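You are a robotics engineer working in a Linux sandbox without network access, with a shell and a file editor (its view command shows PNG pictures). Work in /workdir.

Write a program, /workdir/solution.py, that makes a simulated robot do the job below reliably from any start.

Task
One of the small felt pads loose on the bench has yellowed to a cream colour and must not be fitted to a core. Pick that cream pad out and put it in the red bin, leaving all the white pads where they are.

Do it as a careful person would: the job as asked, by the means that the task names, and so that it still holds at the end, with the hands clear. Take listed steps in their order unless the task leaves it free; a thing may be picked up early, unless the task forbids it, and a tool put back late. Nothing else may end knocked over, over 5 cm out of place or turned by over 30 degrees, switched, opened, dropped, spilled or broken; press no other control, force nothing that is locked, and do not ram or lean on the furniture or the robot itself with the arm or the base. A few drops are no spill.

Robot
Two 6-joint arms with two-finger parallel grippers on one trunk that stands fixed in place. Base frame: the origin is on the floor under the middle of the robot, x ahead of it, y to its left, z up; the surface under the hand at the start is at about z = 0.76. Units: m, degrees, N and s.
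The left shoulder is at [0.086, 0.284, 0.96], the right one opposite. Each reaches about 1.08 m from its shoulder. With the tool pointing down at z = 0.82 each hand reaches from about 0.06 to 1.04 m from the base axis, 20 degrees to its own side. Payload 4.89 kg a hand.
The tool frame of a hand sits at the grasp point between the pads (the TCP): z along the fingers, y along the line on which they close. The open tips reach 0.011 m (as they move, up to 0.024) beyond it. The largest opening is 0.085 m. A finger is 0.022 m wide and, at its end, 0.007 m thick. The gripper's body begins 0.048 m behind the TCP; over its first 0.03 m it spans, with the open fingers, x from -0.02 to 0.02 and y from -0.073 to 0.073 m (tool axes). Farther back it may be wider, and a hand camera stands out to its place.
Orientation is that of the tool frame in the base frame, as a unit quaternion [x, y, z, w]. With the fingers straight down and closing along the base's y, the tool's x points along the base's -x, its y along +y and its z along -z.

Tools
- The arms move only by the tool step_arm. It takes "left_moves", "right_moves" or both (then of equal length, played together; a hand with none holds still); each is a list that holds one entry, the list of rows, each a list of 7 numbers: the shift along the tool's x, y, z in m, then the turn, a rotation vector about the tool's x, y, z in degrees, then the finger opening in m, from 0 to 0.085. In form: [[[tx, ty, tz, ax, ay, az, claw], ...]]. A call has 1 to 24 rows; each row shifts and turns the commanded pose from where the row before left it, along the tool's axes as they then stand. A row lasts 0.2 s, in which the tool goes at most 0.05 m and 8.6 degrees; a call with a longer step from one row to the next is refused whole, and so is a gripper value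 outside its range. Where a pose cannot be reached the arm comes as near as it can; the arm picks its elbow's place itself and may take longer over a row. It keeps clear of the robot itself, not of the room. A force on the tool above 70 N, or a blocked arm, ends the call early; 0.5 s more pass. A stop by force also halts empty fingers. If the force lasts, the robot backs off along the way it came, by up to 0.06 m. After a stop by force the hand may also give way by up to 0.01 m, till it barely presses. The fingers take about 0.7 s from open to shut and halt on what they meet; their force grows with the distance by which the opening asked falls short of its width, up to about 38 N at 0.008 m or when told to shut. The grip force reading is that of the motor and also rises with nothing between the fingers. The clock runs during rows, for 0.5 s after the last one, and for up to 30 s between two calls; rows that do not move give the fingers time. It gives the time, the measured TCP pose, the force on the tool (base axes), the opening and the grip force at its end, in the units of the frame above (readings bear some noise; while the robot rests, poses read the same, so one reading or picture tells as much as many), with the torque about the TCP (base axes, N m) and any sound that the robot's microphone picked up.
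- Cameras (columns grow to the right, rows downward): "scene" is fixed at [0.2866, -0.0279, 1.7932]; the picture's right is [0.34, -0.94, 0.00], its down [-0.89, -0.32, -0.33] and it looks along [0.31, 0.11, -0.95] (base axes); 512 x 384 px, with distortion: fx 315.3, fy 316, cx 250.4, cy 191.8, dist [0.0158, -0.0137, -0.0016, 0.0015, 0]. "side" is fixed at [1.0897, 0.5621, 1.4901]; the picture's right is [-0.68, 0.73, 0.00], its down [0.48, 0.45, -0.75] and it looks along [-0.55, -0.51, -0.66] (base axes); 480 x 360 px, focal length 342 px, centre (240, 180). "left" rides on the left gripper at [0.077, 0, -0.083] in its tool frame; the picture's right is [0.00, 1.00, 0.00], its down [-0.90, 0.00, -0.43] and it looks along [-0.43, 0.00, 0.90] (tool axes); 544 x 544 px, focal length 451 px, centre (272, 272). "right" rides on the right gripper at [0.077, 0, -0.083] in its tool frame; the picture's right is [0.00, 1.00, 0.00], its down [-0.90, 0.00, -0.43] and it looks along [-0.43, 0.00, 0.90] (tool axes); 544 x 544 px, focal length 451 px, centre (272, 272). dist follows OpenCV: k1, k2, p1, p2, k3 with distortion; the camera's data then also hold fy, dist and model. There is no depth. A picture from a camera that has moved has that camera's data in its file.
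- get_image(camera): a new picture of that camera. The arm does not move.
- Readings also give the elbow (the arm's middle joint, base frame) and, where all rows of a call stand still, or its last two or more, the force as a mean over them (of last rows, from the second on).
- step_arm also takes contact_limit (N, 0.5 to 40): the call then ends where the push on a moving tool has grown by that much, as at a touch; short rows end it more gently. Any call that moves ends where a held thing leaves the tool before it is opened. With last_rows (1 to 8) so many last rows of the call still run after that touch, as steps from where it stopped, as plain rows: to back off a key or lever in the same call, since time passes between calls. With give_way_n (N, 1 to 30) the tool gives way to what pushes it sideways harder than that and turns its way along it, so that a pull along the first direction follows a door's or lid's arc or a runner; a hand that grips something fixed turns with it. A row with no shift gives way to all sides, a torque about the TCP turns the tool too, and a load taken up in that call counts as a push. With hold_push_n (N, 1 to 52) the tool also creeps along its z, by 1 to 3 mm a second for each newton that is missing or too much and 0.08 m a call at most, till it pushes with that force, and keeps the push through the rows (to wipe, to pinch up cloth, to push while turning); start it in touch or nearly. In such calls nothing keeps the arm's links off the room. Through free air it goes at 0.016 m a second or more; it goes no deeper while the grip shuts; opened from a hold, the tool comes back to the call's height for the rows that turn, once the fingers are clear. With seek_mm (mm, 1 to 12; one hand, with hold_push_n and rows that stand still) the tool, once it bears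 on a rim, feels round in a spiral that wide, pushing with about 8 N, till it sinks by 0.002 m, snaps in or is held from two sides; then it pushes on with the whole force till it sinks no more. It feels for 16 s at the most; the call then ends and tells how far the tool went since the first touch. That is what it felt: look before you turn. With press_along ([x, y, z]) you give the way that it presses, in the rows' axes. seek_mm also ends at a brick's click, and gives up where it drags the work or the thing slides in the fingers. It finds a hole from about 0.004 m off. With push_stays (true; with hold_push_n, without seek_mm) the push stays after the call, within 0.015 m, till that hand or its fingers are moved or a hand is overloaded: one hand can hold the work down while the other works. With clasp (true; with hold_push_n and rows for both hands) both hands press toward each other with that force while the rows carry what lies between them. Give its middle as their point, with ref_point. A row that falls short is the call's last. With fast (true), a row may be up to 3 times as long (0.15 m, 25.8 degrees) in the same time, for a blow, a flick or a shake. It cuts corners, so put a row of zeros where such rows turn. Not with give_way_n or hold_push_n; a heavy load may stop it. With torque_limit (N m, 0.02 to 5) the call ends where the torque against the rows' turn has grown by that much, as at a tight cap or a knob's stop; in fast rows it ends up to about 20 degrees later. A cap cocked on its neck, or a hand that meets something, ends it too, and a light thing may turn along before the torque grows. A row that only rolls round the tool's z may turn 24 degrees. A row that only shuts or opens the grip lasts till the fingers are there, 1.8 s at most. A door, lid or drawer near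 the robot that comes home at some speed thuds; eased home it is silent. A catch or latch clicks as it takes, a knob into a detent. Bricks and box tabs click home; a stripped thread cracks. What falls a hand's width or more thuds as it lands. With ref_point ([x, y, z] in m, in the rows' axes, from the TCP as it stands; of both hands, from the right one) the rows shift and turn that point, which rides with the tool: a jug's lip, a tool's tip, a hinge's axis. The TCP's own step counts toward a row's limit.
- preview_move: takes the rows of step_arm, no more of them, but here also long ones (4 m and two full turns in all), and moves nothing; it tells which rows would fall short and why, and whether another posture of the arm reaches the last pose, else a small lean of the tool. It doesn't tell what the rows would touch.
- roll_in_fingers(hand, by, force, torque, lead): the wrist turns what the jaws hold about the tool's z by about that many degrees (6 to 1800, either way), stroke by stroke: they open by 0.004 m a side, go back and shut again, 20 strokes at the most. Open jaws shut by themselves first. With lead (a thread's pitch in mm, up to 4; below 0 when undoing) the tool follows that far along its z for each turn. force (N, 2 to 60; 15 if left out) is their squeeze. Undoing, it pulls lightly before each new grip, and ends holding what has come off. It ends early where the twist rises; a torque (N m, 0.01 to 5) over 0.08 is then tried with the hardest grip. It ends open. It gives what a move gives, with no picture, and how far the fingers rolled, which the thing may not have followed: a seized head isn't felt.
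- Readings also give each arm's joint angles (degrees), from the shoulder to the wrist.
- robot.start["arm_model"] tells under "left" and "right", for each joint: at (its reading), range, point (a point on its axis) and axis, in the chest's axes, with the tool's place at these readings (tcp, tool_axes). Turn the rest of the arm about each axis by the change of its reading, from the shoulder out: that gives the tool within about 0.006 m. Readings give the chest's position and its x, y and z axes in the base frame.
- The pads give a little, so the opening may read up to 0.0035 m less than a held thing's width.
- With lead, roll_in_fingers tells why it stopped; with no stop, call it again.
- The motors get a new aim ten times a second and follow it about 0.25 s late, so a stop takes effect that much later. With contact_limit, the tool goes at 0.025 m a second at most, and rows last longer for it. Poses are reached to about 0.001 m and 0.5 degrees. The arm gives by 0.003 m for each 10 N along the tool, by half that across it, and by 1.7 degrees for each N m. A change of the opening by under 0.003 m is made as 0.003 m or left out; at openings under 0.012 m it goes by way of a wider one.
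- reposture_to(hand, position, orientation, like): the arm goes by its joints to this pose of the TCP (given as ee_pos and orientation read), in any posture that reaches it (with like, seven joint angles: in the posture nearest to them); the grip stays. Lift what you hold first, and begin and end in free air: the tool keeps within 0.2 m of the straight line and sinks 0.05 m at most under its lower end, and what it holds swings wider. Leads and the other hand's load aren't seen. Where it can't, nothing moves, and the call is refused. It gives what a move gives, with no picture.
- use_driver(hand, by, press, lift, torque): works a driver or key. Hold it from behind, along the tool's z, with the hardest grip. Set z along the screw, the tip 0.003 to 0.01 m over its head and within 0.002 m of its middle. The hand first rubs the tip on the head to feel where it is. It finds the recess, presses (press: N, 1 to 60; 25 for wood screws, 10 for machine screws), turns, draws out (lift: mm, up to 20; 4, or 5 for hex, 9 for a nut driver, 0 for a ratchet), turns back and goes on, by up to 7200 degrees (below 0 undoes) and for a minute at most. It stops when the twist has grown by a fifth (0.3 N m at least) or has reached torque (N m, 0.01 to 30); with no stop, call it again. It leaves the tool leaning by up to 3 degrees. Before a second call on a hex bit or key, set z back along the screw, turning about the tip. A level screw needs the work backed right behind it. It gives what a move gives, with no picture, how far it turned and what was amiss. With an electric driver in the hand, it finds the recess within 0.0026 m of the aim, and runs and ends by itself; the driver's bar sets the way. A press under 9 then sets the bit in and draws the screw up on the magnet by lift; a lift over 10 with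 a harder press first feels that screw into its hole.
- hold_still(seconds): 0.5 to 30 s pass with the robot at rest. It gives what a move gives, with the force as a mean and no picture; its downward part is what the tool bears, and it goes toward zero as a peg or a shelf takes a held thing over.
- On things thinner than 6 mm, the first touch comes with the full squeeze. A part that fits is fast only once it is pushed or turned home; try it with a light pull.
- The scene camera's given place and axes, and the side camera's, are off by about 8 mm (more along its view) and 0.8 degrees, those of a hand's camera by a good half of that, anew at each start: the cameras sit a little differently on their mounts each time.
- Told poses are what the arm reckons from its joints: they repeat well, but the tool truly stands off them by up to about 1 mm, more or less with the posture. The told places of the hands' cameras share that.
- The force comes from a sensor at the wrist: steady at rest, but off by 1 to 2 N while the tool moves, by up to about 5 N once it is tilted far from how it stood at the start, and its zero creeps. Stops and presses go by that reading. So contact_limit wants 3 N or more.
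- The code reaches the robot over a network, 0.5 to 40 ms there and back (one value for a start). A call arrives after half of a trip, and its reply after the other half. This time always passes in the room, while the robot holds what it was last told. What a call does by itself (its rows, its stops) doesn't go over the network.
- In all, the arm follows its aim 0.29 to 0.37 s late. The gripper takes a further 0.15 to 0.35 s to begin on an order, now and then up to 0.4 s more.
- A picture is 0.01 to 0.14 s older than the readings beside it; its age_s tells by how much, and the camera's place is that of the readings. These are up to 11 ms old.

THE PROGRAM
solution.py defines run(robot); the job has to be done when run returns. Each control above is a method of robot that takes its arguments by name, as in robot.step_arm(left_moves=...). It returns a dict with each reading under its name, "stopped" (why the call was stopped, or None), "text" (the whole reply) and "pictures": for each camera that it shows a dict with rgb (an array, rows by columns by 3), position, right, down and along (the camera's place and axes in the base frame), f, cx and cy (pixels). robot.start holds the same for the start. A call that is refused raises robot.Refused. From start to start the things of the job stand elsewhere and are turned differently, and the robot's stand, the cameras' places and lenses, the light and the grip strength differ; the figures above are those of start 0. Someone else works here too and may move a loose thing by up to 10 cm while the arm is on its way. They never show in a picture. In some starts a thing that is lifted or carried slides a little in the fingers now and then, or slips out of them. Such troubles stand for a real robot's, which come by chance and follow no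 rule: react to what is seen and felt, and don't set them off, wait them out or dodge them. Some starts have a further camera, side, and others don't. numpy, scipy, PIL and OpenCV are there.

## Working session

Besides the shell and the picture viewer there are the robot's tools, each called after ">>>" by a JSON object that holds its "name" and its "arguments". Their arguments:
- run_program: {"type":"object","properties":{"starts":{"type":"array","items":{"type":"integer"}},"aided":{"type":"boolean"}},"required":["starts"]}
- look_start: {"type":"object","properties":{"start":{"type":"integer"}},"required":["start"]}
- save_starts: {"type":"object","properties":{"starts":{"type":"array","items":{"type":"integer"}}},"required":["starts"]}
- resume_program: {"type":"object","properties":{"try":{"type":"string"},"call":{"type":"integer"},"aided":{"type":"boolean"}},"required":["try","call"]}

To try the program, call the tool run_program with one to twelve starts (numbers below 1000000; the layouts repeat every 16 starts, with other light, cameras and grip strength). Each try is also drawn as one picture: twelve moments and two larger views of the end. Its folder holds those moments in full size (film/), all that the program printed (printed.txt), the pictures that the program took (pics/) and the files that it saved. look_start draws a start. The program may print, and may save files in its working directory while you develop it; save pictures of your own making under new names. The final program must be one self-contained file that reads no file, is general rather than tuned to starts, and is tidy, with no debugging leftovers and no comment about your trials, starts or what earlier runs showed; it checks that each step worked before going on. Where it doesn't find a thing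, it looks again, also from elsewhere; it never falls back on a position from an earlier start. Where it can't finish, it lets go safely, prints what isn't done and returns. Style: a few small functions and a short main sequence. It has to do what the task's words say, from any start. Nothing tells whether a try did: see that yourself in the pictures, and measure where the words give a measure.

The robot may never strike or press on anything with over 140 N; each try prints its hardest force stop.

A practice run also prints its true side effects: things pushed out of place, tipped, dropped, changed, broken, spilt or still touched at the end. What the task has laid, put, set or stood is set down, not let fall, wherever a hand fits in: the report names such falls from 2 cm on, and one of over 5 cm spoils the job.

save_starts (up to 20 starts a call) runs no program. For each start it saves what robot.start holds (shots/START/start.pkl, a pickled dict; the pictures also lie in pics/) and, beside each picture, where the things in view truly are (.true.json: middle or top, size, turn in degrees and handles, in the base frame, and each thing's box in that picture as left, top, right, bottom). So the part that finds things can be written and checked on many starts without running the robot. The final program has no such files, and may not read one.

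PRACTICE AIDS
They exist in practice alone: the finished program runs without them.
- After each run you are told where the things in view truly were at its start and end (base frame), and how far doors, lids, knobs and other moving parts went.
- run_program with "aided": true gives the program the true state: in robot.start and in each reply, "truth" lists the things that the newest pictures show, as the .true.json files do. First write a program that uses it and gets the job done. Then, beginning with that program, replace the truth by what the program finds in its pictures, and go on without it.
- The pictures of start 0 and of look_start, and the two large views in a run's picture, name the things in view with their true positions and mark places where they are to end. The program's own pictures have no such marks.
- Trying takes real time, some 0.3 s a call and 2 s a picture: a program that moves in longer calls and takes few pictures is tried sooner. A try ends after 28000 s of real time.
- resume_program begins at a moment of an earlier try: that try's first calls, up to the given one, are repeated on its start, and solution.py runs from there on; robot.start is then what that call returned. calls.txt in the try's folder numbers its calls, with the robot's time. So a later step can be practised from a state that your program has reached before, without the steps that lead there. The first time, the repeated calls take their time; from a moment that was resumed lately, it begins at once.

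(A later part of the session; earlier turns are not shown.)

View /workdir/pics/m.png

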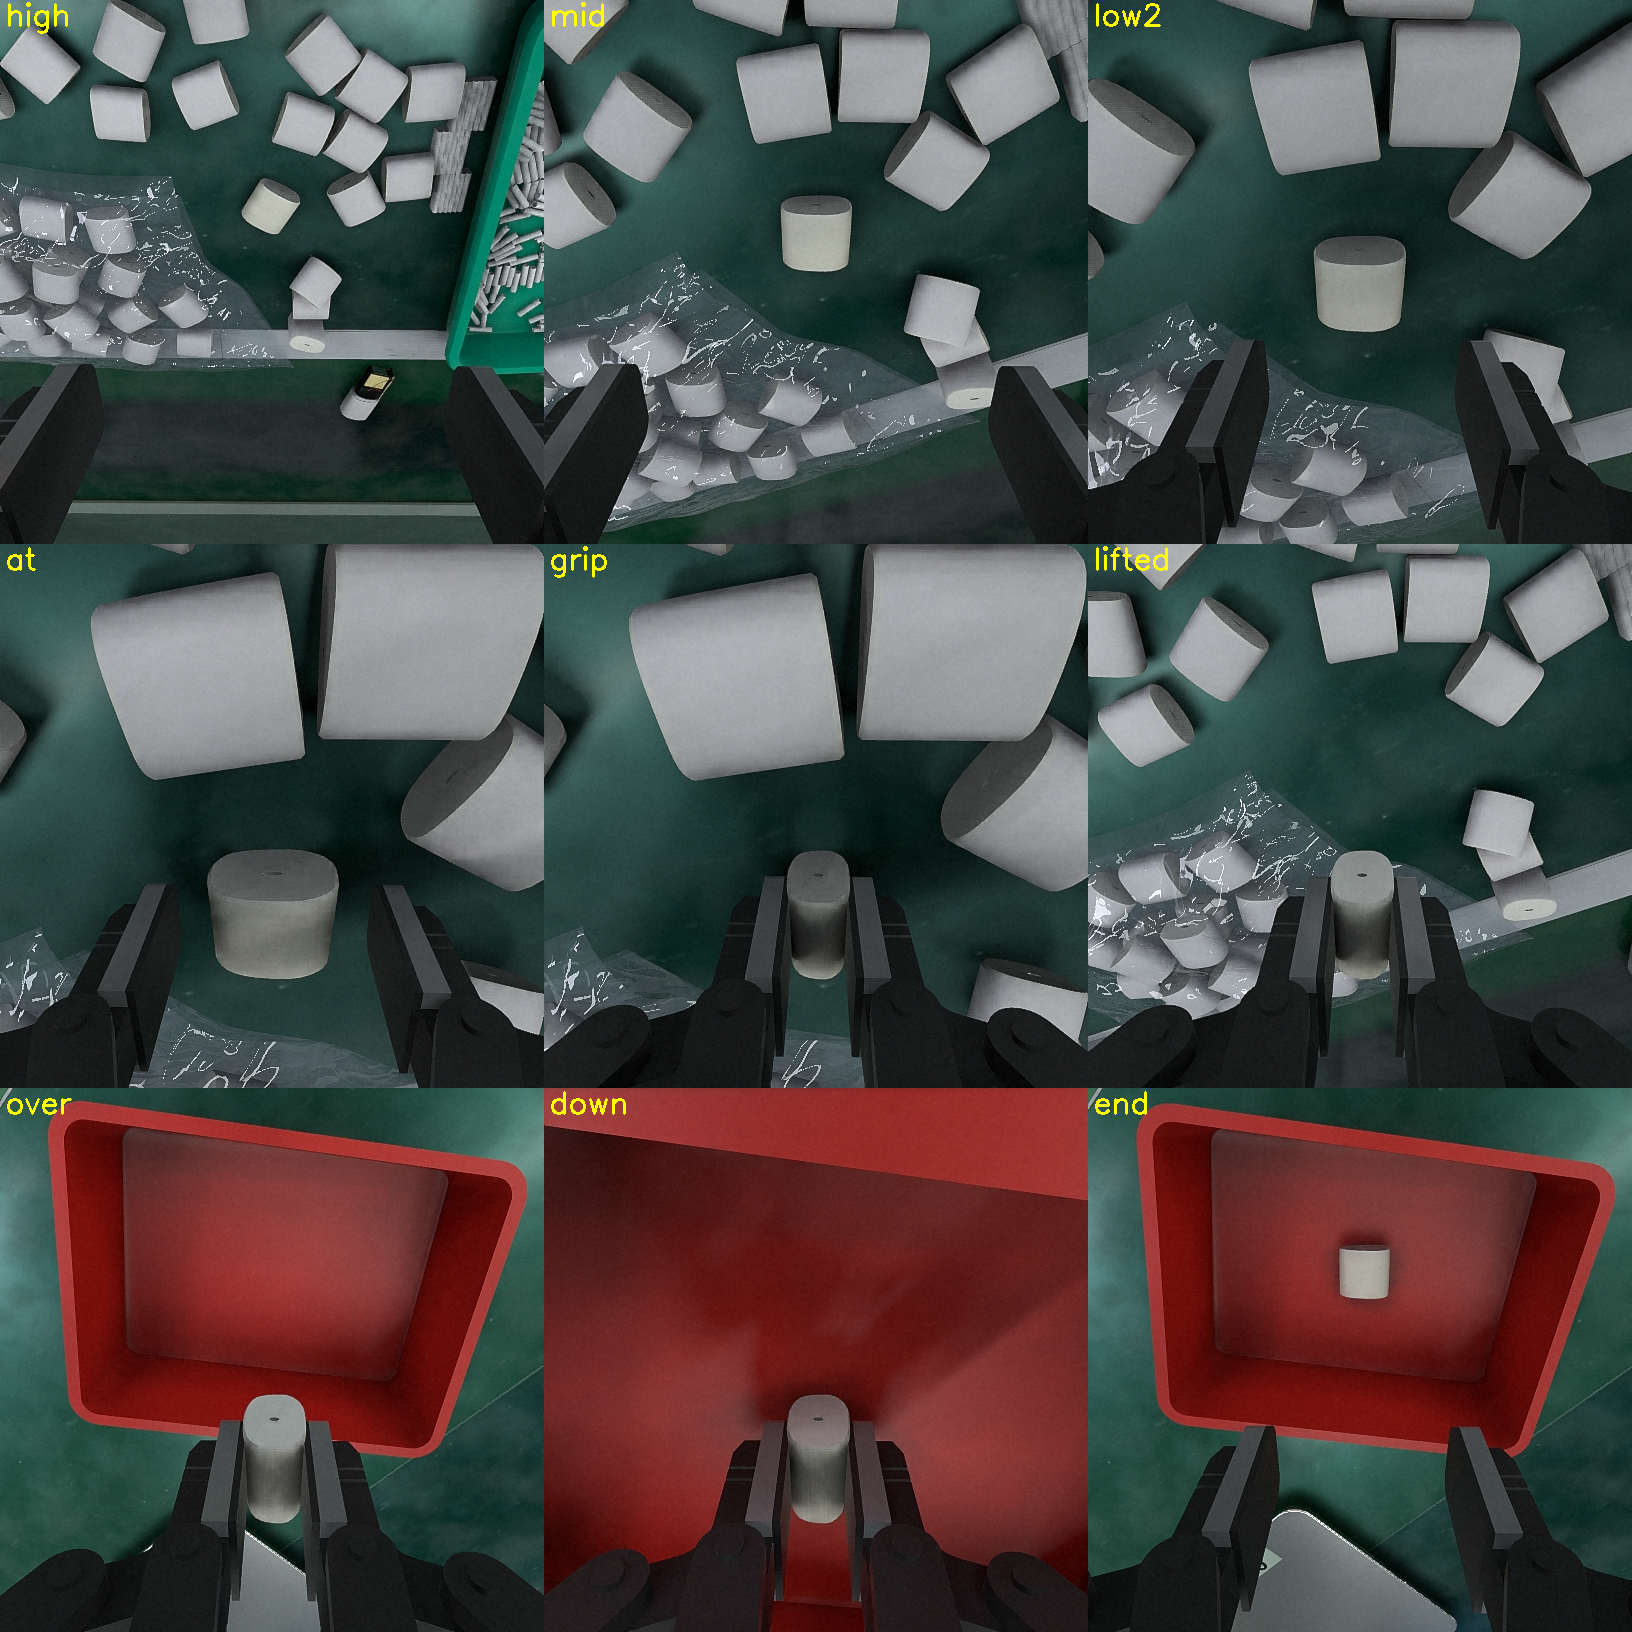

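```bash
cd /workdir; cat > c.py <<'E'
import pickle,json,glob,numpy as np,cv2
def proj(c,p):
    d=np.array(p)-c['position']; z=d@c['along']
    return c['cx']+c['f']*(d@c['right'])/z, c['cy']+c.get('fy',c['f'])*(d@c['down'])/z
def col(c,box,q=60):
    l,t,r,b=box
    im=cv2.GaussianBlur(c['rgb'].astype(np.float32),(0,0),0.8)[t:b+1,l:r+1].reshape(-1,3)
    k=im[:,0]>=np.percentile(im[:,0],q)
    return im[k].mean(0)
def feat(v): l=np.log(v); return np.array([(l[0]+l[1])/2-l[2], l[1]-l[0]])
for s in range(16):
    d=pickle.load(open(f'shots/{s}/start.pkl','rb'))
    th=json.load(open(f'shots/{s}/pics/000_scene.true.json'))['things']
    c0=np.array(th[0]['centre'])
    off=c0-[0.912,0.246,0.769]
    out=f'{s:2d}'
    for cam in ('scene','side','left'):
        c=d['pictures'][cam]
        def at(p,rad=0.012):
            u,v=proj(c,p); r=rad*c['f']/np.linalg.norm(p-c['position'])
            H,W=c['rgb'].shape[:2]
            if not(r<u<W-r and r<v<H-r): return np.full(3,np.nan)
            return col(c,[int(u-r),int(v-r),int(u+r),int(v+r)])
        w=np.nanmedian([at(np.array(p)+off) for p in [(0.74,0.24,0.775),(0.752,0.182,0.775),(0.812,0.276,0.775),(0.835,0.208,0.775),(0.852,0.266,0.775)]],0)
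        cr=at(c0+[0,0,0.007]); st=at(np.array([0.75,0.29,0.79])+off,0.008)
        out+=f' | {cam} w{np.round(w)} c{np.round(feat(cr)-feat(w),3)} e{np.round(feat(st)-feat(w),3)}'
    print(out)
E
python c.py 2>/dev/null
```

```text
 0 | scene w[154. 164. 167.] c[0.053 0.018] e[-0.059  0.233] | side w[216. 214. 216.] c[0.075 0.002] e[0.028 0.013] | left w[187. 190. 193.] c[0.072 0.004] e[0.029 0.008]
 1 | scene w[206. 197. 199.] c[0.073 0.002] e[0.021 0.019] | side w[255. 255. 255.] c[ 0.01 -0.  ] e[-0. -0.] | left w[241. 233. 232.] c[0.078 0.004] e[0.03  0.014]
 2 | scene w[214. 214. 214.] c[0.075 0.001] e[-0.058  0.212] | side w[218. 212. 210.] c[0.076 0.004] e[0.016 0.015] | left w[216. 211. 210.] c[0.076 0.005] e[0.025 0.009]
 3 | scene w[209. 210. 218.] c[0.075 0.005] e[0.028 0.008] | side w[231. 229. 238.] c[0.068 0.005] e[0.019 0.016] | left w[208. 200. 206.] c[ 0.084 -0.001] e[0.029 0.012]
 4 | scene w[204. 211. 222.] c[0.078 0.005] e[0.029 0.009] | side w[194. 191. 198.] c[0.077 0.005] e[0.024 0.013] | left w[203. 205. 214.] c[0.076 0.004] e[0.029 0.011]
 5 | scene w[131. 144. 147.] c[ 0.057 -0.014] e[-0.166  0.445] | side w[186. 178. 179.] c[0.069 0.003] e[0.019 0.009] | left w[195. 192. 198.] c[0.076 0.004] e[0.031 0.009]
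 6 | scene w[192. 193. 199.] c[0.071 0.008] e[0.03  0.012] | side w[201. 196. 198.] c[0.071 0.01 ] e[0.033 0.01 ] | left w[220. 210. 210.] c[0.077 0.006] e[0.037 0.006]
 7 | scene w[175. 190. 197.] c[0.039 0.001] e[-0.148  0.392] | side w[254. 244. 246.] c[0.036 0.02 ] e[0.006 0.034] | left w[255. 253. 254.] c[0.037 0.006] e[0.002 0.007]
 8 | scene w[209. 197. 197.] c[0.065 0.007] e[0.022 0.012] | side w[245. 238. 239.] c[0.055 0.011] e[0.021 0.013] | left w[233. 223. 224.] c[0.064 0.007] e[0.028 0.007]
 9 | scene w[249. 233. 234.] c[0.053 0.029] e[0.025 0.018] | side w[250. 240. 242.] c[0.033 0.037] e[0.015 0.016] | left w[254. 243. 238.] c[0.052 0.031] e[0.018 0.029]
10 | scene w[206. 190. 186.] c[0.077 0.002] e[0.024 0.018] | side w[224. 211. 210.] c[0.073 0.007] e[0.025 0.013] | left w[nan nan nan] c[nan nan] e[nan nan]
11 | scene w[175. 175. 175.] c[0.071 0.01 ] e[0.007 0.047] | side w[231. 223. 225.] c[0.07  0.006] e[0.019 0.015] | left w[221. 210. 209.] c[0.068 0.011] e[0.026 0.014]
12 | scene w[226. 215. 216.] c[0.072 0.009] e[0.025 0.016] | side w[221. 219. 224.] c[0.061 0.011] e[0.021 0.017] | left w[218. 204. 204.] c[0.069 0.008] e[0.03  0.011]
13 | scene w[196. 186. 190.] c[0.072 0.009] e[0.028 0.017] | side w[214. 206. 211.] c[0.063 0.005] e[0.023 0.009] | left w[172. 180. 193.] c[0.078 0.005] e[0.034 0.007]
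14 | scene w[211. 205. 202.] c[0.076 0.007] e[0.028 0.013] | side w[218. 215. 219.] c[0.067 0.004] e[0.021 0.013] | left w[218. 208. 209.] c[0.072 0.006] e[0.028 0.01 ]
15 | scene w[151. 150. 154.] c[0.049 0.03 ] e[0.02  0.016] | side w[221. 207. 210.] c[0.068 0.011] e[0.031 0.013] | left w[209. 205. 210.] c[0.074 0.005] e[0.032 0.009]
```

```bash
cd /workdir; cat > solution.py <<'E'
import numpy as np, pickle
from scipy.spatial.transform import Rotation as Rot

def pose(yaw, lean=0.0):
    return Rot.from_euler('z', yaw, degrees=True) * Rot.from_euler('y', 180 - lean, degrees=True)

class Arm:
    def __init__(s, robot, name):
        s.robot, s.name, s.r, s.open = robot, name, robot.start, 0.085
    @property
    def p(s): return np.array(s.r[s.name + '_ee_pos'])
    @property
    def R(s): return Rot.from_quat(s.r[s.name + '_orientation'])
    def move(s, p, R=None, opening=None, step=0.04, **kw):
        R = s.R if R is None else R
        if opening is not None: s.open = opening
        p0, R0 = s.p, s.R
        turn = (R0.inv() * R).as_rotvec(degrees=True)
        n = int(max(1, np.ceil(np.linalg.norm(p - p0) / step), np.ceil(np.linalg.norm(turn) / 8)))
        rows = []
        for k in range(n):
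            Rk = R0 * Rot.from_rotvec(turn * k / n, degrees=True)
            rows.append([*Rk.inv().apply((p - p0) / n), *(turn / n), s.open])
        for i in range(0, n, 24):
            s.r = s.robot.step_arm(**{s.name + '_moves': [[list(map(float, r)) for r in rows[i:i + 24]]]}, **kw)
        if s.r['stopped'] or s.open == 0: print(s.name, s.r['time'], s.p, (s.r['stopped'] or '')[:70], s.r[s.name + '_width'], s.r[s.name + '_finger_force'])
        return s.r

def run(robot):
    T = robot.start['truth']
    st = {'pad': T[0], 'bin': T[1]}
    L, R = Arm(robot, 'left'), Arm(robot, 'right')
    log = []
    def shot(c, tag):
        r = robot.get_image(camera=c)
        t = r['truth']
        if c == 'scene':
            if t[0]['centre'] != st['pad']['centre']: print(tag, 'pad now', t[0])
            if t[1]['centre'] != st['bin']['centre']: print(tag, 'bin now', t[1])
            st['pad'], st['bin'] = t[0], t[1]
        log.append((tag, c, r))
        return r
    P = lambda: np.array(st['pad']['centre'])
    R.move(np.array([0.4, -0.55, 1.08]))
    L.move(np.array([0.4, 0.55, 1.08]))
    shot('scene', 'parked')
    if 'side' in robot.start['pictures']: shot('side', 'parked')
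    G = pose(-12, 15)
    L.move(P() - G.apply([0, 0, 0.2]), G); shot('left', 'high'); shot('scene', 'high')
    G = pose(-29, 12)
    z = G.apply([0, 0, 1])
    L.move(P() - z * 0.085, G, 0.052); shot('left', 'low'); shot('scene', 'low')
    g = P() - z * 0.02
    L.move(g, G, step=0.01, contact_limit=5)
    L.move(g, G, 0.0)
    L.move(g + [-0.02, 0, 0.11], G); shot('left', 'lifted')
    c = np.array(st['bin']['centre'])
    far = np.hypot(c[0] - 0.06, c[1] - 0.42) > 0.87
    if far: c = np.array([0.55, 0.1, 0.8])
    L.move(np.array([c[0], c[1], 0.96]), pose(-45)); shot('left', 'over'); shot('scene', 'over')
    if not far: c = np.array(st['bin']['centre'])
    L.move(np.array([c[0], c[1], 0.90]))
    L.move(np.array([c[0], c[1], 0.82]))
    r = L.move(np.array([c[0], c[1], 0.79]), step=0.003, contact_limit=4)
    L.move(L.p, None, 0.045)
    L.move(np.array([c[0], c[1], 0.96])); shot('left', 'end')
    L.move(np.array([0.4, 0.55, 1.08]), pose(0)); shot('scene', 'end')
    if far:
        G = pose(30, 0)
        R.move(P() + [0, 0, 0.2], G); shot('right', 'high')
        R.move(P() + [0, 0, 0.085], pose(45)); shot('right', 'low')
        R.move(P() + [0, 0, 0.2], G)
    pickle.dump(log, open('log.pkl', 'wb'))
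E
```

```text
(no output)
```

>>> {"name": "run_program", "arguments": {"starts": [1,2,3,4,5,7,9,10,13,15,22,24], "aided": true}}

```text
start 1: the program ran to its end; ended at 38 s after 30 calls; force stops 0; side effects: none; picture: runs/003_start1/film.png
truly, at the start (base frame, m): reservoir pad middle [0.862, 0.246, 0.769], turned -119.0 degrees; reject bin middle [0.737, -0.215, 0.802], turned -108.0 degrees; reservoir pad middle [0.69, 0.24, 0.769], turned -90.0 degrees; reservoir pad middle [0.702, 0.182, 0.769], turned 35.0 degrees; reservoir pad middle [0.7, 0.29, 0.775], turned -90.0 degrees; reservoir pad middle [0.7, 0.13, 0.769], turned -90.0 degrees; reservoir pad middle [0.738, 0.217, 0.769], turned 100.0 degrees; reservoir pad middle [0.71, 0.08, 0.769], turned -90.0 degrees; reservoir pad middle [0.755, 0.168, 0.769], turned 60.0 degrees; reservoir pad middle [0.762, 0.276, 0.769], turned -46.0 degrees; reservoir pad middle [0.69, 0.02, 0.769], turned -90.0 degrees; reservoir pad middle [0.785, 0.208, 0.769], turned 20.0 degrees; reservoir pad middle [0.768, 0.115, 0.769], turned 130.0 degrees; bench scale middle [0.66, -0.43, 0.769], turned -90.0 degrees; reservoir pad middle [0.779, 0.305, 0.769], turned -30.0 degrees; reservoir pad middle [0.796, 0.155, 0.769], turned 175.0 degrees
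truly, at the end (base frame, m): reservoir pad middle [0.55, 0.099, 0.769], turned -135.0 degrees; reject bin middle [0.737, -0.215, 0.802], turned -108.0 degrees; reservoir pad middle [0.7, 0.13, 0.769], turned -90.0 degrees; reservoir pad middle [0.71, 0.08, 0.769], turned -90.0 degrees; reservoir pad middle [0.69, 0.02, 0.769], turned -90.0 degrees; reservoir pad middle [0.702, 0.182, 0.769], turned 35.0 degrees; reservoir pad middle [0.69, 0.24, 0.769], turned -90.0 degrees; reservoir pad middle [0.75, 0.03, 0.769], turned 70.0 degrees; reservoir pad middle [0.755, 0.168, 0.769], turned 60.0 degrees; reservoir pad middle [0.768, 0.115, 0.769], turned 130.0 degrees; reservoir pad middle [0.738, 0.217, 0.769], turned 100.0 degrees; reservoir pad middle [0.785, 0.07, 0.769], turned 10.0 degrees; reservoir pad middle [0.7, 0.29, 0.775], turned -90.0 degrees; reservoir pad middle [0.796, 0.155, 0.769], turned 175.0 degrees; reservoir pad middle [0.785, 0.208, 0.769], turned 20.0 degrees; reservoir pad middle [0.762, 0.276, 0.769], turned -46.0 degrees
truly, parts that move: bench scale tare button slides from 0 (shut) to 2 (open) mm: -0 at the start, -0 to -0 on the way, -0 at the end
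left 15.5 [0.8582 0.2484 0.7889]  0.0152 38.4
left 16.8 [0.8384 0.2477 0.8979]  0.0152 39.5
left 19.4 [0.55   0.0999 0.9604]  0.0152 38.9
over pad now {'name': 'reservoir pad', 'centre': [0.553, 0.095, 0.943], 'size': [0.032, 0.018, 0.03], 'yaw': -133.0, 'tilt': 70, 'foot_top_z': [0.929, 0.958]}
left 20.5 [0.5503 0.1008 0.9005]  0.0152 39.0
left 21.9 [0.5496 0.0987 0.8201]  0.0152 38.4
left 24.8 [0.5497 0.101  0.7912]  0.0152 39.2
end pad now {'name': 'reservoir pad', 'centre': [0.55, 0.099, 0.769], 'size': [0.032, 0.018, 0.03], 'yaw': -135.0, 'tilt': 90, 'foot_top_z': [0.76, 0.778]}

start 2: the program ran to its end; ended at 35 s after 25 calls; force stops 0; side effects: none; picture: runs/003_start2/film.png
truly, at the start (base frame, m): reservoir pad middle [0.912, 0.196, 0.769], turned -119.0 degrees; reject bin middle [0.56, -0.213, 0.802], turned 164.0 degrees; reservoir pad middle [0.75, 0.24, 0.775], turned -90.0 degrees; reservoir pad middle [0.74, 0.19, 0.769], turned -90.0 degrees; bench scale tare button middle [0.624, -0.535, 0.779], slid to -0.0 (shut 0.0, open 0.002); bench scale middle [0.71, -0.48, 0.769], turned -90.0 degrees; reservoir pad middle [0.752, 0.132, 0.769], turned 35.0 degrees; reservoir pad middle [0.788, 0.167, 0.769], turned 100.0 degrees; reservoir pad middle [0.75, 0.08, 0.769], turned -90.0 degrees; reservoir pad middle [0.812, 0.226, 0.769], turned -46.0 degrees
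truly, at the end (base frame, m): reservoir pad middle [0.558, -0.21, 0.772], turned -135.0 degrees; reject bin middle [0.56, -0.213, 0.802], turned 164.0 degrees; bench scale tare button middle [0.624, -0.535, 0.779], slid to -0.0 (shut 0.0, open 0.002); batch card middle [0.66, -0.68, 0.761], turned -86.0 degrees; bench scale middle [0.71, -0.48, 0.769], turned -90.0 degrees
truly, parts that move: bench scale tare button slides from 0 (shut) to 2 (open) mm: -0 at the start, -0 to -0 on the way, -0 at the end
left 15.8 [0.9082 0.1985 0.7887]  0.0152 36.6
left 18.1 [0.889  0.1964 0.8986]  0.0152 36.9
left 21.6 [ 0.5591 -0.2137  0.9564]  0.0152 36.9
over pad now {'name': 'reservoir pad', 'centre': [0.56, -0.214, 0.939], 'size': [0.032, 0.018, 0.03], 'yaw': -134.0, 'tilt': 71, 'foot_top_z': [0.925, 0.953]}
left 22.8 [ 0.5604 -0.213   0.8996]  0.0152 36.9
left 23.9 [ 0.5597 -0.2131  0.8208]  0.0152 37.1
left 26.7 [ 0.5601 -0.2124  0.7941] stopped in row 11 (left hand): the force on the tool changed by as muc 0.0152 37.0
end pad now {'name': 'reservoir pad', 'centre': [0.558, -0.21, 0.772], 'size': [0.032, 0.018, 0.03], 'yaw': -135.0, 'tilt': 90, 'foot_top_z': [0.763, 0.781]}

start 3: the program ran to its end; ended at 32 s after 25 calls; force stops 0; side effects: none; picture: runs/003_start3/film.png
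truly, at the start (base frame, m): reservoir pad middle [0.862, 0.196, 0.769], turned -119.0 degrees; reject bin middle [0.516, -0.19, 0.802], turned -73.0 degrees; reservoir pad middle [0.7, 0.24, 0.775], turned -90.0 degrees; reservoir pad middle [0.69, 0.19, 0.769], turned -90.0 degrees; reservoir pad middle [0.762, 0.226, 0.769], turned -46.0 degrees; reservoir pad middle [0.738, 0.167, 0.769], turned 100.0 degrees; reservoir pad middle [0.779, 0.255, 0.769], turned -30.0 degrees; reservoir pad middle [0.702, 0.132, 0.769], turned 35.0 degrees; wick sleeve middle [0.747, 0.355, 0.773], turned -102.0 degrees; wick sleeve middle [0.748, 0.36, 0.773], turned -104.0 degrees; reservoir pad middle [0.782, 0.292, 0.769], turned 5.0 degrees; wick sleeve middle [0.744, 0.352, 0.768], turned -84.0 degrees; wick sleeve middle [0.751, 0.369, 0.77], turned -105.0 degrees; reservoir pad middle [0.802, 0.216, 0.769], turned -18.0 degrees; wick sleeve middle [0.761, 0.364, 0.768], turned -56.0 degrees; wick sleeve middle [0.741, 0.379, 0.767], turned -20.0 degrees
truly, at the end (base frame, m): reservoir pad middle [0.524, -0.167, 0.772], turned 45.0 degrees; reject bin middle [0.516, -0.19, 0.802], turned -73.0 degrees; bench scale tare button middle [0.574, -0.535, 0.779], slid to -0.0 (shut 0.0, open 0.002); batch card middle [0.61, -0.68, 0.761], turned -86.0 degrees; bench scale middle [0.66, -0.48, 0.769], turned -90.0 degrees
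truly, parts that move: bench scale tare button slides from 0 (shut) to 2 (open) mm: -0 at the start, -0 to -0 on the way, -0 at the end
left 14.9 [0.8586 0.1981 0.7895]  0.0141 37.4
left 16.2 [0.8379 0.1974 0.8974]  0.0133 37.8
left 19.5 [ 0.5153 -0.1886  0.9582]  0.0091 37.7
over pad now {'name': 'reservoir pad', 'centre': [0.513, -0.186, 0.944], 'size': [0.032, 0.018, 0.03], 'yaw': -74.0, 'tilt': 71, 'foot_top_z': [0.923, 0.965]}
left 20.6 [ 0.5157 -0.19    0.9001]  0.0087 38.0
left 21.8 [ 0.5161 -0.1902  0.8199]  0.0087 38.0
left 24.4 [ 0.5163 -0.1901  0.7967] stopped in row 10 (left hand): the force on the tool changed by as muc 0.0087 38.1
end pad now {'name': 'reservoir pad', 'centre': [0.524, -0.167, 0.772], 'size': [0.032, 0.018, 0.03], 'yaw': 45.0, 'tilt': 90, 'foot_top_z': [0.763, 0.781]}

start 4: the program ran to its end; ended at 32 s after 25 calls; force stops 0; side effects: none; picture: runs/003_start4/film.png
truly, at the start (base frame, m): reservoir pad middle [0.912, 0.196, 0.769], turned -119.0 degrees; reject bin middle [0.663, -0.18, 0.802], turned -171.0 degrees; reservoir pad middle [0.74, -0.03, 0.769], turned -90.0 degrees; bench scale middle [0.71, -0.48, 0.769], turned -90.0 degrees; reservoir pad middle [0.75, 0.24, 0.775], turned -90.0 degrees; reservoir pad middle [0.74, 0.19, 0.769], turned -90.0 degrees; reservoir pad middle [0.8, -0.02, 0.769], turned 70.0 degrees; bench scale tare button middle [0.624, -0.535, 0.779], slid to -0.0 (shut 0.0, open 0.002); reservoir pad middle [0.752, 0.132, 0.769], turned 35.0 degrees; reservoir pad middle [0.76, 0.03, 0.769], turned -90.0 degrees; reservoir pad middle [0.788, 0.167, 0.769], turned 100.0 degrees; reservoir pad middle [0.75, 0.08, 0.769], turned -90.0 degrees; reservoir pad middle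 [0.812, 0.226, 0.769], turned -46.0 degrees; reservoir pad middle [0.835, 0.02, 0.769], turned 10.0 degrees
truly, at the end (base frame, m): reservoir pad middle [0.662, -0.178, 0.772], turned -135.0 degrees; reject bin middle [0.663, -0.18, 0.802], turned -171.0 degrees; bench scale tare button middle [0.624, -0.535, 0.779], slid to -0.0 (shut 0.0, open 0.002); batch card middle [0.66, -0.68, 0.761], turned -86.0 degrees; bench scale middle [0.71, -0.48, 0.769], turned -90.0 degrees
truly, parts that move: bench scale tare button slides from 0 (shut) to 2 (open) mm: -0 at the start, -0 to -0 on the way, -0 at the end
left 14.9 [0.9082 0.1975 0.788 ]  0.0152 39.4
left 16.1 [0.8884 0.1985 0.8996]  0.0152 39.8
left 19.4 [ 0.6614 -0.1795  0.9589]  0.0152 39.9
over pad now {'name': 'reservoir pad', 'centre': [0.662, -0.179, 0.94], 'size': [0.032, 0.018, 0.03], 'yaw': -135.0, 'tilt': 78, 'foot_top_z': [0.928, 0.952]}
left 20.5 [ 0.6639 -0.18    0.9006]  0.0152 40.1
left 21.8 [ 0.662  -0.1805  0.8194]  0.0152 39.9
left 24.5 [ 0.6631 -0.1804  0.794 ] stopped in row 10 (left hand): the force on the tool changed by as muc 0.0152 40.1
end pad now {'name': 'reservoir pad', 'centre': [0.662, -0.178, 0.772], 'size': [0.032, 0.018, 0.03], 'yaw': -135.0, 'tilt': 90, 'foot_top_z': [0.763, 0.781]}

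start 5: the program ran to its end; ended at 32 s after 25 calls; force stops 0; side effects: none; picture: runs/003_start5/film.png
truly, at the start (base frame, m): reservoir pad middle [0.912, 0.246, 0.769], turned -119.0 degrees; reject bin middle [0.627, -0.162, 0.802], turned 147.0 degrees; reservoir pad middle [0.74, 0.02, 0.769], turned -90.0 degrees; bench scale middle [0.71, -0.43, 0.769], turned -90.0 degrees; bench scale tare button middle [0.624, -0.485, 0.779], slid to -0.0 (shut 0.0, open 0.002); reservoir pad middle [0.8, 0.03, 0.769], turned 70.0 degrees
truly, at the end (base frame, m): reservoir pad middle [0.625, -0.16, 0.772], turned -135.0 degrees; reject bin middle [0.627, -0.162, 0.802], turned 147.0 degrees; bench scale tare button middle [0.624, -0.485, 0.779], slid to -0.0 (shut 0.0, open 0.002); batch card middle [0.66, -0.63, 0.761], turned -86.0 degrees
truly, parts that move: bench scale tare button slides from 0 (shut) to 2 (open) mm: -0 at the start, -0 to -0 on the way, -0 at the end
left 15.0 [0.9078 0.2473 0.7886]  0.0164 22.5
left 16.3 [0.8887 0.2488 0.8982]  0.0164 23.1
left 19.7 [ 0.6275 -0.1627  0.96  ]  0.0161 22.5
over pad now {'name': 'reservoir pad', 'centre': [0.627, -0.162, 0.934], 'size': [0.032, 0.018, 0.03], 'yaw': -135.0, 'tilt': 76, 'foot_top_z': [0.921, 0.946]}
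left 20.8 [ 0.6269 -0.1618  0.8995]  0.0161 22.6
left 21.9 [ 0.6272 -0.162   0.8205]  0.0161 22.9
left 24.2 [ 0.627  -0.1619  0.8015] stopped in row 9 (left hand): the force on the tool changed by as much 0.0161 23.3
end pad now {'name': 'reservoir pad', 'centre': [0.625, -0.16, 0.772], 'size': [0.032, 0.018, 0.03], 'yaw': -135.0, 'tilt': 90, 'foot_top_z': [0.763, 0.781]}

start 7: the program ran to its end; ended at 39 s after 30 calls; force stops 0; side effects: none; picture: runs/003_start7/film.png
truly, at the start (base frame, m): reservoir pad middle [0.912, 0.246, 0.769], turned -119.0 degrees; reject bin middle [0.831, -0.134, 0.802], turned -82.0 degrees; reservoir pad middle [0.74, 0.24, 0.769], turned -90.0 degrees; reservoir pad middle [0.75, 0.29, 0.775], turned -90.0 degrees; reservoir pad middle [0.752, 0.182, 0.769], turned 35.0 degrees; reservoir pad middle [0.75, 0.13, 0.769], turned -90.0 degrees; reservoir pad middle [0.788, 0.217, 0.769], turned 100.0 degrees; reservoir pad middle [0.76, 0.08, 0.769], turned -90.0 degrees; reservoir pad middle [0.805, 0.168, 0.769], turned 60.0 degrees; reservoir pad middle [0.812, 0.276, 0.769], turned -46.0 degrees; reservoir pad middle [0.74, 0.02, 0.769], turned -90.0 degrees; reservoir pad middle [0.835, 0.208, 0.769], turned 20.0 degrees; reservoir pad middle [0.818, 0.115, 0.769], turned 130.0 degrees; reservoir pad middle [0.829, 0.305, 0.769], turned -30.0 degrees; reservoir pad middle [0.846, 0.155, 0.769], turned 175.0 degrees; reservoir pad middle [0.852, 0.266, 0.769], turned -18.0 degrees
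truly, at the end (base frame, m): reservoir pad middle [0.547, 0.103, 0.769], turned -135.0 degrees; reject bin middle [0.831, -0.134, 0.802], turned -82.0 degrees; reservoir pad middle [0.75, 0.13, 0.769], turned -90.0 degrees; reservoir pad middle [0.74, 0.02, 0.769], turned -90.0 degrees; reservoir pad middle [0.76, 0.08, 0.769], turned -90.0 degrees; reservoir pad middle [0.752, 0.182, 0.769], turned 35.0 degrees; reservoir pad middle [0.74, 0.24, 0.769], turned -90.0 degrees; reservoir pad middle [0.8, 0.03, 0.769], turned 70.0 degrees; reservoir pad middle [0.805, 0.168, 0.769], turned 60.0 degrees; reservoir pad middle [0.788, 0.217, 0.769], turned 100.0 degrees; reservoir pad middle [0.818, 0.115, 0.769], turned 130.0 degrees; reservoir pad middle [0.75, 0.29, 0.775], turned -90.0 degrees; reservoir pad middle [0.835, 0.07, 0.769], turned 10.0 degrees; reservoir pad middle [0.846, 0.155, 0.769], turned 175.0 degrees; reservoir pad middle [0.835, 0.208, 0.769], turned 20.0 degrees; reservoir pad middle [0.812, 0.276, 0.769], turned -46.0 degrees
truly, parts that move: bench scale tare button slides from 0 (shut) to 2 (open) mm: -0 at the start, -0 to -0 on the way, -0 at the end
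left 15.0 [0.9085 0.2478 0.7888]  0.015 40.9
left 16.2 [0.8884 0.2485 0.8992]  0.015 40.8
left 18.9 [0.5499 0.0986 0.9598]  0.015 40.6
over pad now {'name': 'reservoir pad', 'centre': [0.548, 0.1, 0.942], 'size': [0.032, 0.018, 0.03], 'yaw': -135.0, 'tilt': 78, 'foot_top_z': [0.93, 0.954]}
left 20.0 [0.5507 0.0995 0.9   ]  0.0147 40.9
left 21.2 [0.5497 0.1011 0.8201]  0.0147 40.7
left 24.1 [0.5507 0.0997 0.7903]  0.0147 40.8
end pad now {'name': 'reservoir pad', 'centre': [0.547, 0.103, 0.769], 'size': [0.032, 0.018, 0.03], 'yaw': -135.0, 'tilt': 90, 'foot_top_z': [0.76, 0.778]}

start 9: the program ran to its end; ended at 40 s after 30 calls; force stops 0; side effects: none; picture: runs/003_start9/film.png
truly, at the start (base frame, m): reservoir pad middle [0.912, 0.246, 0.769], turned -119.0 degrees; reject bin middle [0.882, -0.181, 0.802], turned 175.0 degrees; reservoir pad middle [0.74, 0.24, 0.769], turned -90.0 degrees; reservoir pad middle [0.75, 0.29, 0.775], turned -90.0 degrees; reservoir pad middle [0.752, 0.182, 0.769], turned 35.0 degrees; reservoir pad middle [0.75, 0.13, 0.769], turned -90.0 degrees; reservoir pad middle [0.788, 0.217, 0.769], turned 100.0 degrees; reservoir pad middle [0.805, 0.168, 0.769], turned 60.0 degrees; reservoir pad middle [0.812, 0.276, 0.769], turned -46.0 degrees; reservoir pad middle [0.76, 0.08, 0.769], turned -90.0 degrees; reservoir pad middle [0.835, 0.208, 0.769], turned 20.0 degrees; reservoir pad middle [0.829, 0.305, 0.769], turned -30.0 degrees; reservoir pad middle [0.818, 0.115, 0.769], turned 130.0 degrees; reservoir pad middle [0.74, 0.02, 0.769], turned -90.0 degrees; reservoir pad middle [0.852, 0.266, 0.769], turned -18.0 degrees; reservoir pad middle [0.832, 0.342, 0.769], turned 5.0 degrees
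truly, at the end (base frame, m): reservoir pad middle [0.548, 0.103, 0.769], turned -135.0 degrees; reject bin middle [0.882, -0.181, 0.802], turned 175.0 degrees; reservoir pad middle [0.75, 0.13, 0.769], turned -90.0 degrees; reservoir pad middle [0.74, 0.02, 0.769], turned -90.0 degrees; reservoir pad middle [0.76, 0.08, 0.769], turned -90.0 degrees; reservoir pad middle [0.752, 0.182, 0.769], turned 35.0 degrees; reservoir pad middle [0.74, 0.24, 0.769], turned -90.0 degrees; reservoir pad middle [0.8, 0.03, 0.769], turned 70.0 degrees; reservoir pad middle [0.805, 0.168, 0.769], turned 60.0 degrees; reservoir pad middle [0.788, 0.217, 0.769], turned 100.0 degrees; reservoir pad middle [0.818, 0.115, 0.769], turned 130.0 degrees; reservoir pad middle [0.75, 0.29, 0.775], turned -90.0 degrees; reservoir pad middle [0.835, 0.07, 0.769], turned 10.0 degrees; reservoir pad middle [0.846, 0.155, 0.769], turned 175.0 degrees; reservoir pad middle [0.835, 0.208, 0.769], turned 20.0 degrees; reservoir pad middle [0.812, 0.276, 0.769], turned -46.0 degrees
truly, parts that move: bench scale tare button slides from 0 (shut) to 2 (open) mm: -0 at the start, -0 to -0 on the way, -0 at the end
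left 15.9 [0.9088 0.2474 0.7887]  0.0154 41.0
left 17.1 [0.8875 0.2486 0.8983]  0.0154 40.9
left 20.6 [0.5509 0.0987 0.9573]  0.0154 40.1
over pad now {'name': 'reservoir pad', 'centre': [0.55, 0.099, 0.937], 'size': [0.032, 0.018, 0.03], 'yaw': -134.0, 'tilt': 78, 'foot_top_z': [0.925, 0.95]}
left 21.6 [0.55   0.1003 0.8997]  0.0154 40.7
left 22.7 [0.5498 0.0999 0.8205]  0.0154 40.5
left 25.6 [0.5501 0.1    0.792 ] stopped in row 11 (left hand): the force on the tool changed by as muc 0.0154 41.3
end pad now {'name': 'reservoir pad', 'centre': [0.548, 0.103, 0.769], 'size': [0.032, 0.018, 0.03], 'yaw': -135.0, 'tilt': 90, 'foot_top_z': [0.76, 0.778]}

start 10: the program ran to its end; ended at 40 s after 30 calls; force stops 0; side effects: none; picture: runs/003_start10/film.png
truly, at the start (base frame, m): reservoir pad middle [0.962, 0.196, 0.769], turned -119.0 degrees; reject bin middle [0.959, -0.222, 0.802], turned -142.0 degrees
truly, at the end (base frame, m): reservoir pad middle [0.547, 0.103, 0.769], turned -135.0 degrees; reject bin middle [0.959, -0.222, 0.802], turned -142.0 degrees; reservoir pad middle [0.8, 0.08, 0.769], turned -90.0 degrees; reservoir pad middle [0.802, 0.132, 0.769], turned 35.0 degrees; reservoir pad middle [0.79, 0.19, 0.769], turned -90.0 degrees; reservoir pad middle [0.81, 0.03, 0.769], turned -90.0 degrees; reservoir pad middle [0.79, -0.03, 0.769], turned -90.0 degrees; reservoir pad middle [0.8, 0.24, 0.775], turned -90.0 degrees; reservoir pad middle [0.838, 0.167, 0.769], turned 100.0 degrees; reservoir pad middle [0.855, 0.118, 0.769], turned 60.0 degrees; reservoir pad middle [0.868, 0.065, 0.769], turned 130.0 degrees; reservoir pad middle [0.85, -0.02, 0.769], turned 70.0 degrees; reservoir pad middle [0.862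, 0.226, 0.769], turned -46.0 degrees; reservoir pad middle [0.885, 0.158, 0.769], turned 20.0 degrees; reservoir pad middle [0.885, 0.02, 0.769], turned 10.0 degrees; reservoir pad middle [0.896, 0.105, 0.769], turned 175.0 degrees
truly, parts that move: bench scale tare button slides from 0 (shut) to 2 (open) mm: -0 at the start, -0 to -0 on the way, -0 at the end
left 15.7 [0.9587 0.198  0.7885]  0.0164 26.2
left 17.0 [0.9381 0.1982 0.8984]  0.0159 26.1
left 19.9 [0.5497 0.099  0.9602]  0.0159 25.1
over pad now {'name': 'reservoir pad', 'centre': [0.547, 0.102, 0.937], 'size': [0.032, 0.018, 0.03], 'yaw': -135.0, 'tilt': 84, 'foot_top_z': [0.927, 0.948]}
left 21.0 [0.5505 0.1003 0.8995]  0.0159 25.1
left 22.1 [0.5496 0.0997 0.8205]  0.0159 26.0
left 25.0 [0.5498 0.0997 0.7933] stopped in row 11 (left hand): the force on the tool changed by as muc 0.0159 26.1
end pad now {'name': 'reservoir pad', 'centre': [0.547, 0.103, 0.769], 'size': [0.032, 0.018, 0.03], 'yaw': -135.0, 'tilt': 90, 'foot_top_z': [0.76, 0.778]}

start 13: the program ran to its end; ended at 34 s after 25 calls; force stops 0; side effects: none; picture: runs/003_start13/film.png
truly, at the start (base frame, m): reservoir pad middle [0.862, 0.196, 0.769], turned -119.0 degrees; reject bin middle [0.546, -0.247, 0.802], turned 96.0 degrees; reservoir pad middle [0.69, -0.03, 0.769], turned -90.0 degrees; reservoir pad middle [0.69, 0.19, 0.769], turned -90.0 degrees; reservoir pad middle [0.702, 0.132, 0.769], turned 35.0 degrees; reservoir pad middle [0.7, 0.24, 0.775], turned -90.0 degrees; reservoir pad middle [0.7, 0.08, 0.769], turned -90.0 degrees; reservoir pad middle [0.75, -0.02, 0.769], turned 70.0 degrees; reservoir pad middle [0.71, 0.03, 0.769], turned -90.0 degrees; bench scale middle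 [0.66, -0.48, 0.769], turned -90.0 degrees; reservoir pad middle [0.738, 0.167, 0.769], turned 100.0 degrees; reservoir pad middle [0.755, 0.118, 0.769], turned 60.0 degrees
truly, at the end (base frame, m): reservoir pad middle [0.544, -0.245, 0.772], turned -135.0 degrees; reject bin middle [0.546, -0.247, 0.802], turned 96.0 degrees; bench scale tare button middle [0.574, -0.535, 0.779], slid to -0.0 (shut 0.0, open 0.002); batch card middle [0.61, -0.68, 0.761], turned -86.0 degrees; bench scale middle [0.66, -0.48, 0.769], turned -90.0 degrees
truly, parts that move: bench scale tare button slides from 0 (shut) to 2 (open) mm: -0 at the start, -0 to -0 on the way, -0 at the end
left 15.4 [0.8586 0.1981 0.7884]  0.0156 28.6
left 16.7 [0.8384 0.1978 0.8982]  0.0156 28.5
left 20.2 [ 0.5449 -0.2466  0.9583]  0.0156 29.1
over pad now {'name': 'reservoir pad', 'centre': [0.544, -0.246, 0.939], 'size': [0.032, 0.018, 0.03], 'yaw': -136.0, 'tilt': 78, 'foot_top_z': [0.927, 0.952]}
left 21.4 [ 0.5459 -0.2461  0.9   ]  0.0156 28.7
left 22.6 [ 0.5462 -0.2473  0.8197]  0.0156 28.9
left 25.4 [ 0.5463 -0.2475  0.7939] stopped in row 10 (left hand): the force on the tool changed by as muc 0.0156 29.0
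end pad now {'name': 'reservoir pad', 'centre': [0.544, -0.245, 0.772], 'size': [0.032, 0.018, 0.03], 'yaw': -135.0, 'tilt': 90, 'foot_top_z': [0.763, 0.781]}

start 15: the program ran to its end; ended at 39 s after 30 calls; force stops 0; side effects: none; picture: runs/003_start15/film.png
truly, at the start (base frame, m): reservoir pad middle [0.962, 0.247, 0.769], turned -119.0 degrees; reject bin middle [0.954, -0.164, 0.802], turned -87.0 degrees; reservoir pad middle [0.8, 0.29, 0.775], turned -90.0 degrees; reservoir pad middle [0.79, 0.24, 0.769], turned -90.0 degrees; reservoir pad middle [0.802, 0.182, 0.769], turned 35.0 degrees; reservoir pad middle [0.838, 0.217, 0.769], turned 100.0 degrees; reservoir pad middle [0.862, 0.276, 0.769], turned -46.0 degrees; wick sleeve middle [0.847, 0.406, 0.773], turned -102.0 degrees; wick sleeve middle [0.848, 0.411, 0.773], turned -104.0 degrees; reservoir pad middle [0.879, 0.305, 0.769], turned -30.0 degrees; reservoir pad middle [0.8, 0.13, 0.769], turned -90.0 degrees; reservoir pad middle [0.882, 0.342, 0.769], turned 5.0 degrees; wick sleeve middle [0.851, 0.42, 0.77], turned -105.0 degrees; reservoir pad middle [0.855, 0.168, 0.769], turned 60.0 degrees; wick sleeve middle [0.861, 0.414, 0.768], turned -56.0 degrees; wick sleeve middle [0.862, 0.404, 0.765], turned -45.0 degrees
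truly, at the end (base frame, m): reservoir pad middle [0.547, 0.102, 0.769], turned -135.0 degrees; reject bin middle [0.954, -0.164, 0.802], turned -87.0 degrees; reservoir pad middle [0.8, 0.13, 0.769], turned -90.0 degrees; reservoir pad middle [0.79, 0.02, 0.769], turned -90.0 degrees; reservoir pad middle [0.81, 0.08, 0.769], turned -90.0 degrees; reservoir pad middle [0.802, 0.182, 0.769], turned 35.0 degrees; reservoir pad middle [0.79, 0.24, 0.769], turned -90.0 degrees; reservoir pad middle [0.8, 0.29, 0.775], turned -90.0 degrees; reservoir pad middle [0.85, 0.03, 0.769], turned 70.0 degrees; reservoir pad middle [0.838, 0.217, 0.769], turned 100.0 degrees; reservoir pad middle [0.855, 0.168, 0.769], turned 60.0 degrees; reservoir pad middle [0.868, 0.115, 0.769], turned 130.0 degrees; reservoir pad middle [0.885, 0.07, 0.769], turned 10.0 degrees; reservoir pad middle [0.896, 0.155, 0.769], turned 175.0 degrees; reservoir pad middle [0.885, 0.208, 0.769], turned 20.0 degrees; reservoir pad middle [0.862, 0.276, 0.769], turned -46.0 degrees
truly, parts that move: bench scale tare button slides from 0 (shut) to 2 (open) mm: -0 at the start, -0 to -0 on the way, -0 at the end
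left 15.3 [0.9583 0.2491 0.7884]  0.0156 26.9
left 16.5 [0.9388 0.2481 0.8979]  0.0156 27.0
left 19.3 [0.5494 0.1007 0.9588]  0.0156 26.7
over pad now {'name': 'reservoir pad', 'centre': [0.549, 0.101, 0.937], 'size': [0.032, 0.018, 0.03], 'yaw': -135.0, 'tilt': 79, 'foot_top_z': [0.925, 0.949]}
left 20.4 [0.55   0.0999 0.8991]  0.0156 26.1
left 21.4 [0.5496 0.1    0.8207]  0.0156 26.9
left 24.0 [0.5495 0.1    0.7978] stopped in row 10 (left hand): the force on the tool changed by as muc 0.0156 27.1
end pad now {'name': 'reservoir pad', 'centre': [0.547, 0.102, 0.769], 'size': [0.032, 0.018, 0.03], 'yaw': -135.0, 'tilt': 90, 'foot_top_z': [0.76, 0.778]}

start 22: the program ran to its end; ended at 32 s after 25 calls; force stops 0; side effects: none; picture: runs/003_start22/film.png
truly, at the start (base frame, m): reservoir pad middle [0.912, 0.247, 0.769], turned -119.0 degrees; reject bin middle [0.626, -0.146, 0.802], turned 130.0 degrees; reservoir pad middle [0.75, 0.29, 0.775], turned -90.0 degrees; reservoir pad middle [0.74, 0.24, 0.769], turned -90.0 degrees
truly, at the end (base frame, m): reservoir pad middle [0.625, -0.146, 0.772], turned -135.0 degrees; reject bin middle [0.626, -0.146, 0.802], turned 130.0 degrees; bench scale tare button middle [0.624, -0.485, 0.779], slid to -0.0 (shut 0.0, open 0.002); batch card middle [0.66, -0.63, 0.761], turned -86.0 degrees
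truly, parts that move: bench scale tare button slides from 0 (shut) to 2 (open) mm: -0 at the start, -0 to -0 on the way, -0 at the end
left 15.3 [0.9086 0.2489 0.7889]  0.0155 34.8
left 16.6 [0.8876 0.2491 0.8977]  0.0155 34.6
left 19.7 [ 0.6247 -0.1453  0.9599]  0.0155 35.2
over pad now {'name': 'reservoir pad', 'centre': [0.626, -0.147, 0.94], 'size': [0.032, 0.018, 0.03], 'yaw': -136.0, 'tilt': 78, 'foot_top_z': [0.928, 0.953]}
left 20.8 [ 0.6252 -0.1455  0.8997]  0.0155 35.4
left 21.9 [ 0.627  -0.1463  0.8206]  0.0151 35.3
left 24.7 [ 0.6256 -0.1463  0.795 ] stopped in row 11 (left hand): the force on the tool changed by as muc 0.0151 34.7
end pad now {'name': 'reservoir pad', 'centre': [0.625, -0.146, 0.772], 'size': [0.032, 0.018, 0.03], 'yaw': -135.0, 'tilt': 90, 'foot_top_z': [0.763, 0.781]}

start 24: the program ran to its end; ended at 33 s after 25 calls; force stops 0; side effects: none; picture: runs/003_start24/film.png
truly, at the start (base frame, m): reservoir pad middle [0.912, 0.196, 0.769], turned -119.0 degrees; reject bin middle [0.569, -0.171, 0.802], turned 147.0 degrees; reservoir pad middle [0.75, 0.24, 0.775], turned -90.0 degrees; wick sleeve middle [0.797, 0.355, 0.773], turned -102.0 degrees; wick sleeve middle [0.798, 0.36, 0.773], turned -104.0 degrees; reservoir pad middle [0.74, 0.19, 0.769], turned -90.0 degrees; wick sleeve middle [0.801, 0.369, 0.77], turned -105.0 degrees; wick sleeve middle [0.79, 0.444, 0.776], turned 18.0 degrees; wick sleeve middle [0.802, 0.377, 0.765], turned -15.0 degrees; wick sleeve middle [0.808, 0.377, 0.768], turned -23.0 degrees; wick sleeve middle [0.811, 0.364, 0.768], turned -56.0 degrees; wick sleeve middle [0.806, 0.399, 0.768], turned -31.0 degrees; wick sleeve middle [0.812, 0.354, 0.765],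 turned -45.0 degrees; wick sleeve middle [0.81, 0.398, 0.769], turned -13.0 degrees; wick sleeve middle [0.797, 0.447, 0.773], turned 20.0 degrees; wick sleeve middle [0.814, 0.387, 0.765], turned -42.0 degrees
truly, at the end (base frame, m): reservoir pad middle [0.565, -0.168, 0.772], turned -135.0 degrees; reject bin middle [0.569, -0.171, 0.802], turned 147.0 degrees; bench scale tare button middle [0.624, -0.535, 0.779], slid to -0.0 (shut 0.0, open 0.002); batch card middle [0.66, -0.68, 0.761], turned -86.0 degrees; bench scale middle [0.71, -0.48, 0.769], turned -90.0 degrees
truly, parts that move: bench scale tare button slides from 0 (shut) to 2 (open) mm: -0 at the start, -0 to -0 on the way, -0 at the end
left 16.1 [0.908  0.1979 0.7881]  0.0159 28.8
left 17.3 [0.8885 0.1973 0.8991]  0.0159 28.7
left 20.6 [ 0.5693 -0.1719  0.9589]  0.0159 29.0
over pad now {'name': 'reservoir pad', 'centre': [0.568, -0.171, 0.941], 'size': [0.032, 0.018, 0.03], 'yaw': -134.0, 'tilt': 78, 'foot_top_z': [0.928, 0.953]}
left 21.6 [ 0.5697 -0.1709  0.8994]  0.0159 28.3
left 22.6 [ 0.5689 -0.1711  0.8204]  0.0159 29.4
left 25.5 [ 0.5685 -0.1711  0.7936] stopped in row 11 (left hand): the force on the tool changed by as muc 0.0159 28.5
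end pad now {'name': 'reservoir pad', 'centre': [0.565, -0.168, 0.772], 'size': [0.032, 0.018, 0.03], 'yaw': -135.0, 'tilt': 90, 'foot_top_z': [0.763, 0.781]}
```

```bash
cd /workdir; cat > y.py <<'E'
import pickle,sys,glob,numpy as np,cv2
print({(c,p.get('model')) for f in glob.glob('shots/*/start.pkl') for c,p in pickle.load(open(f,'rb'))['pictures'].items()})
rows=[]
for s in (7,9,13):
    log=pickle.load(open(f'runs/003_start{s}/log.pkl','rb'))
    ims=[]
    for tag,c,r in log:
        if c=='left' and tag in('high','low'):
            rgb=r['pictures'][c]['rgb']
            l=np.log(cv2.GaussianBlur(rgb.astype(np.float32),(0,0),1.5)+1)
            y=(l[...,0]+l[...,1])/2-l[...,2]; g=l[...,1]-l[...,0]
            m=(np.abs(g)<0.12)&(rgb[...,0]>120)
            y-=np.median(y[m]); 
            v=cv2.applyColorMap(np.clip((y+0.05)/0.2*255,0,255).astype(np.uint8),cv2.COLORMAP_JET)
            v[np.abs(g-np.median(g[m]))>0.08]=0
            ims+=[cv2.resize(np.ascontiguousarray(rgb[...,::-1]),(400,400)),cv2.resize(v,(400,400))]
    rows.append(np.hstack(ims))
cv2.imwrite('pics/m.png',np.vstack(rows))
E
python y.py
```

```text
{('left', None), ('right', None), ('side', None), ('scene', 'radial')}
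```

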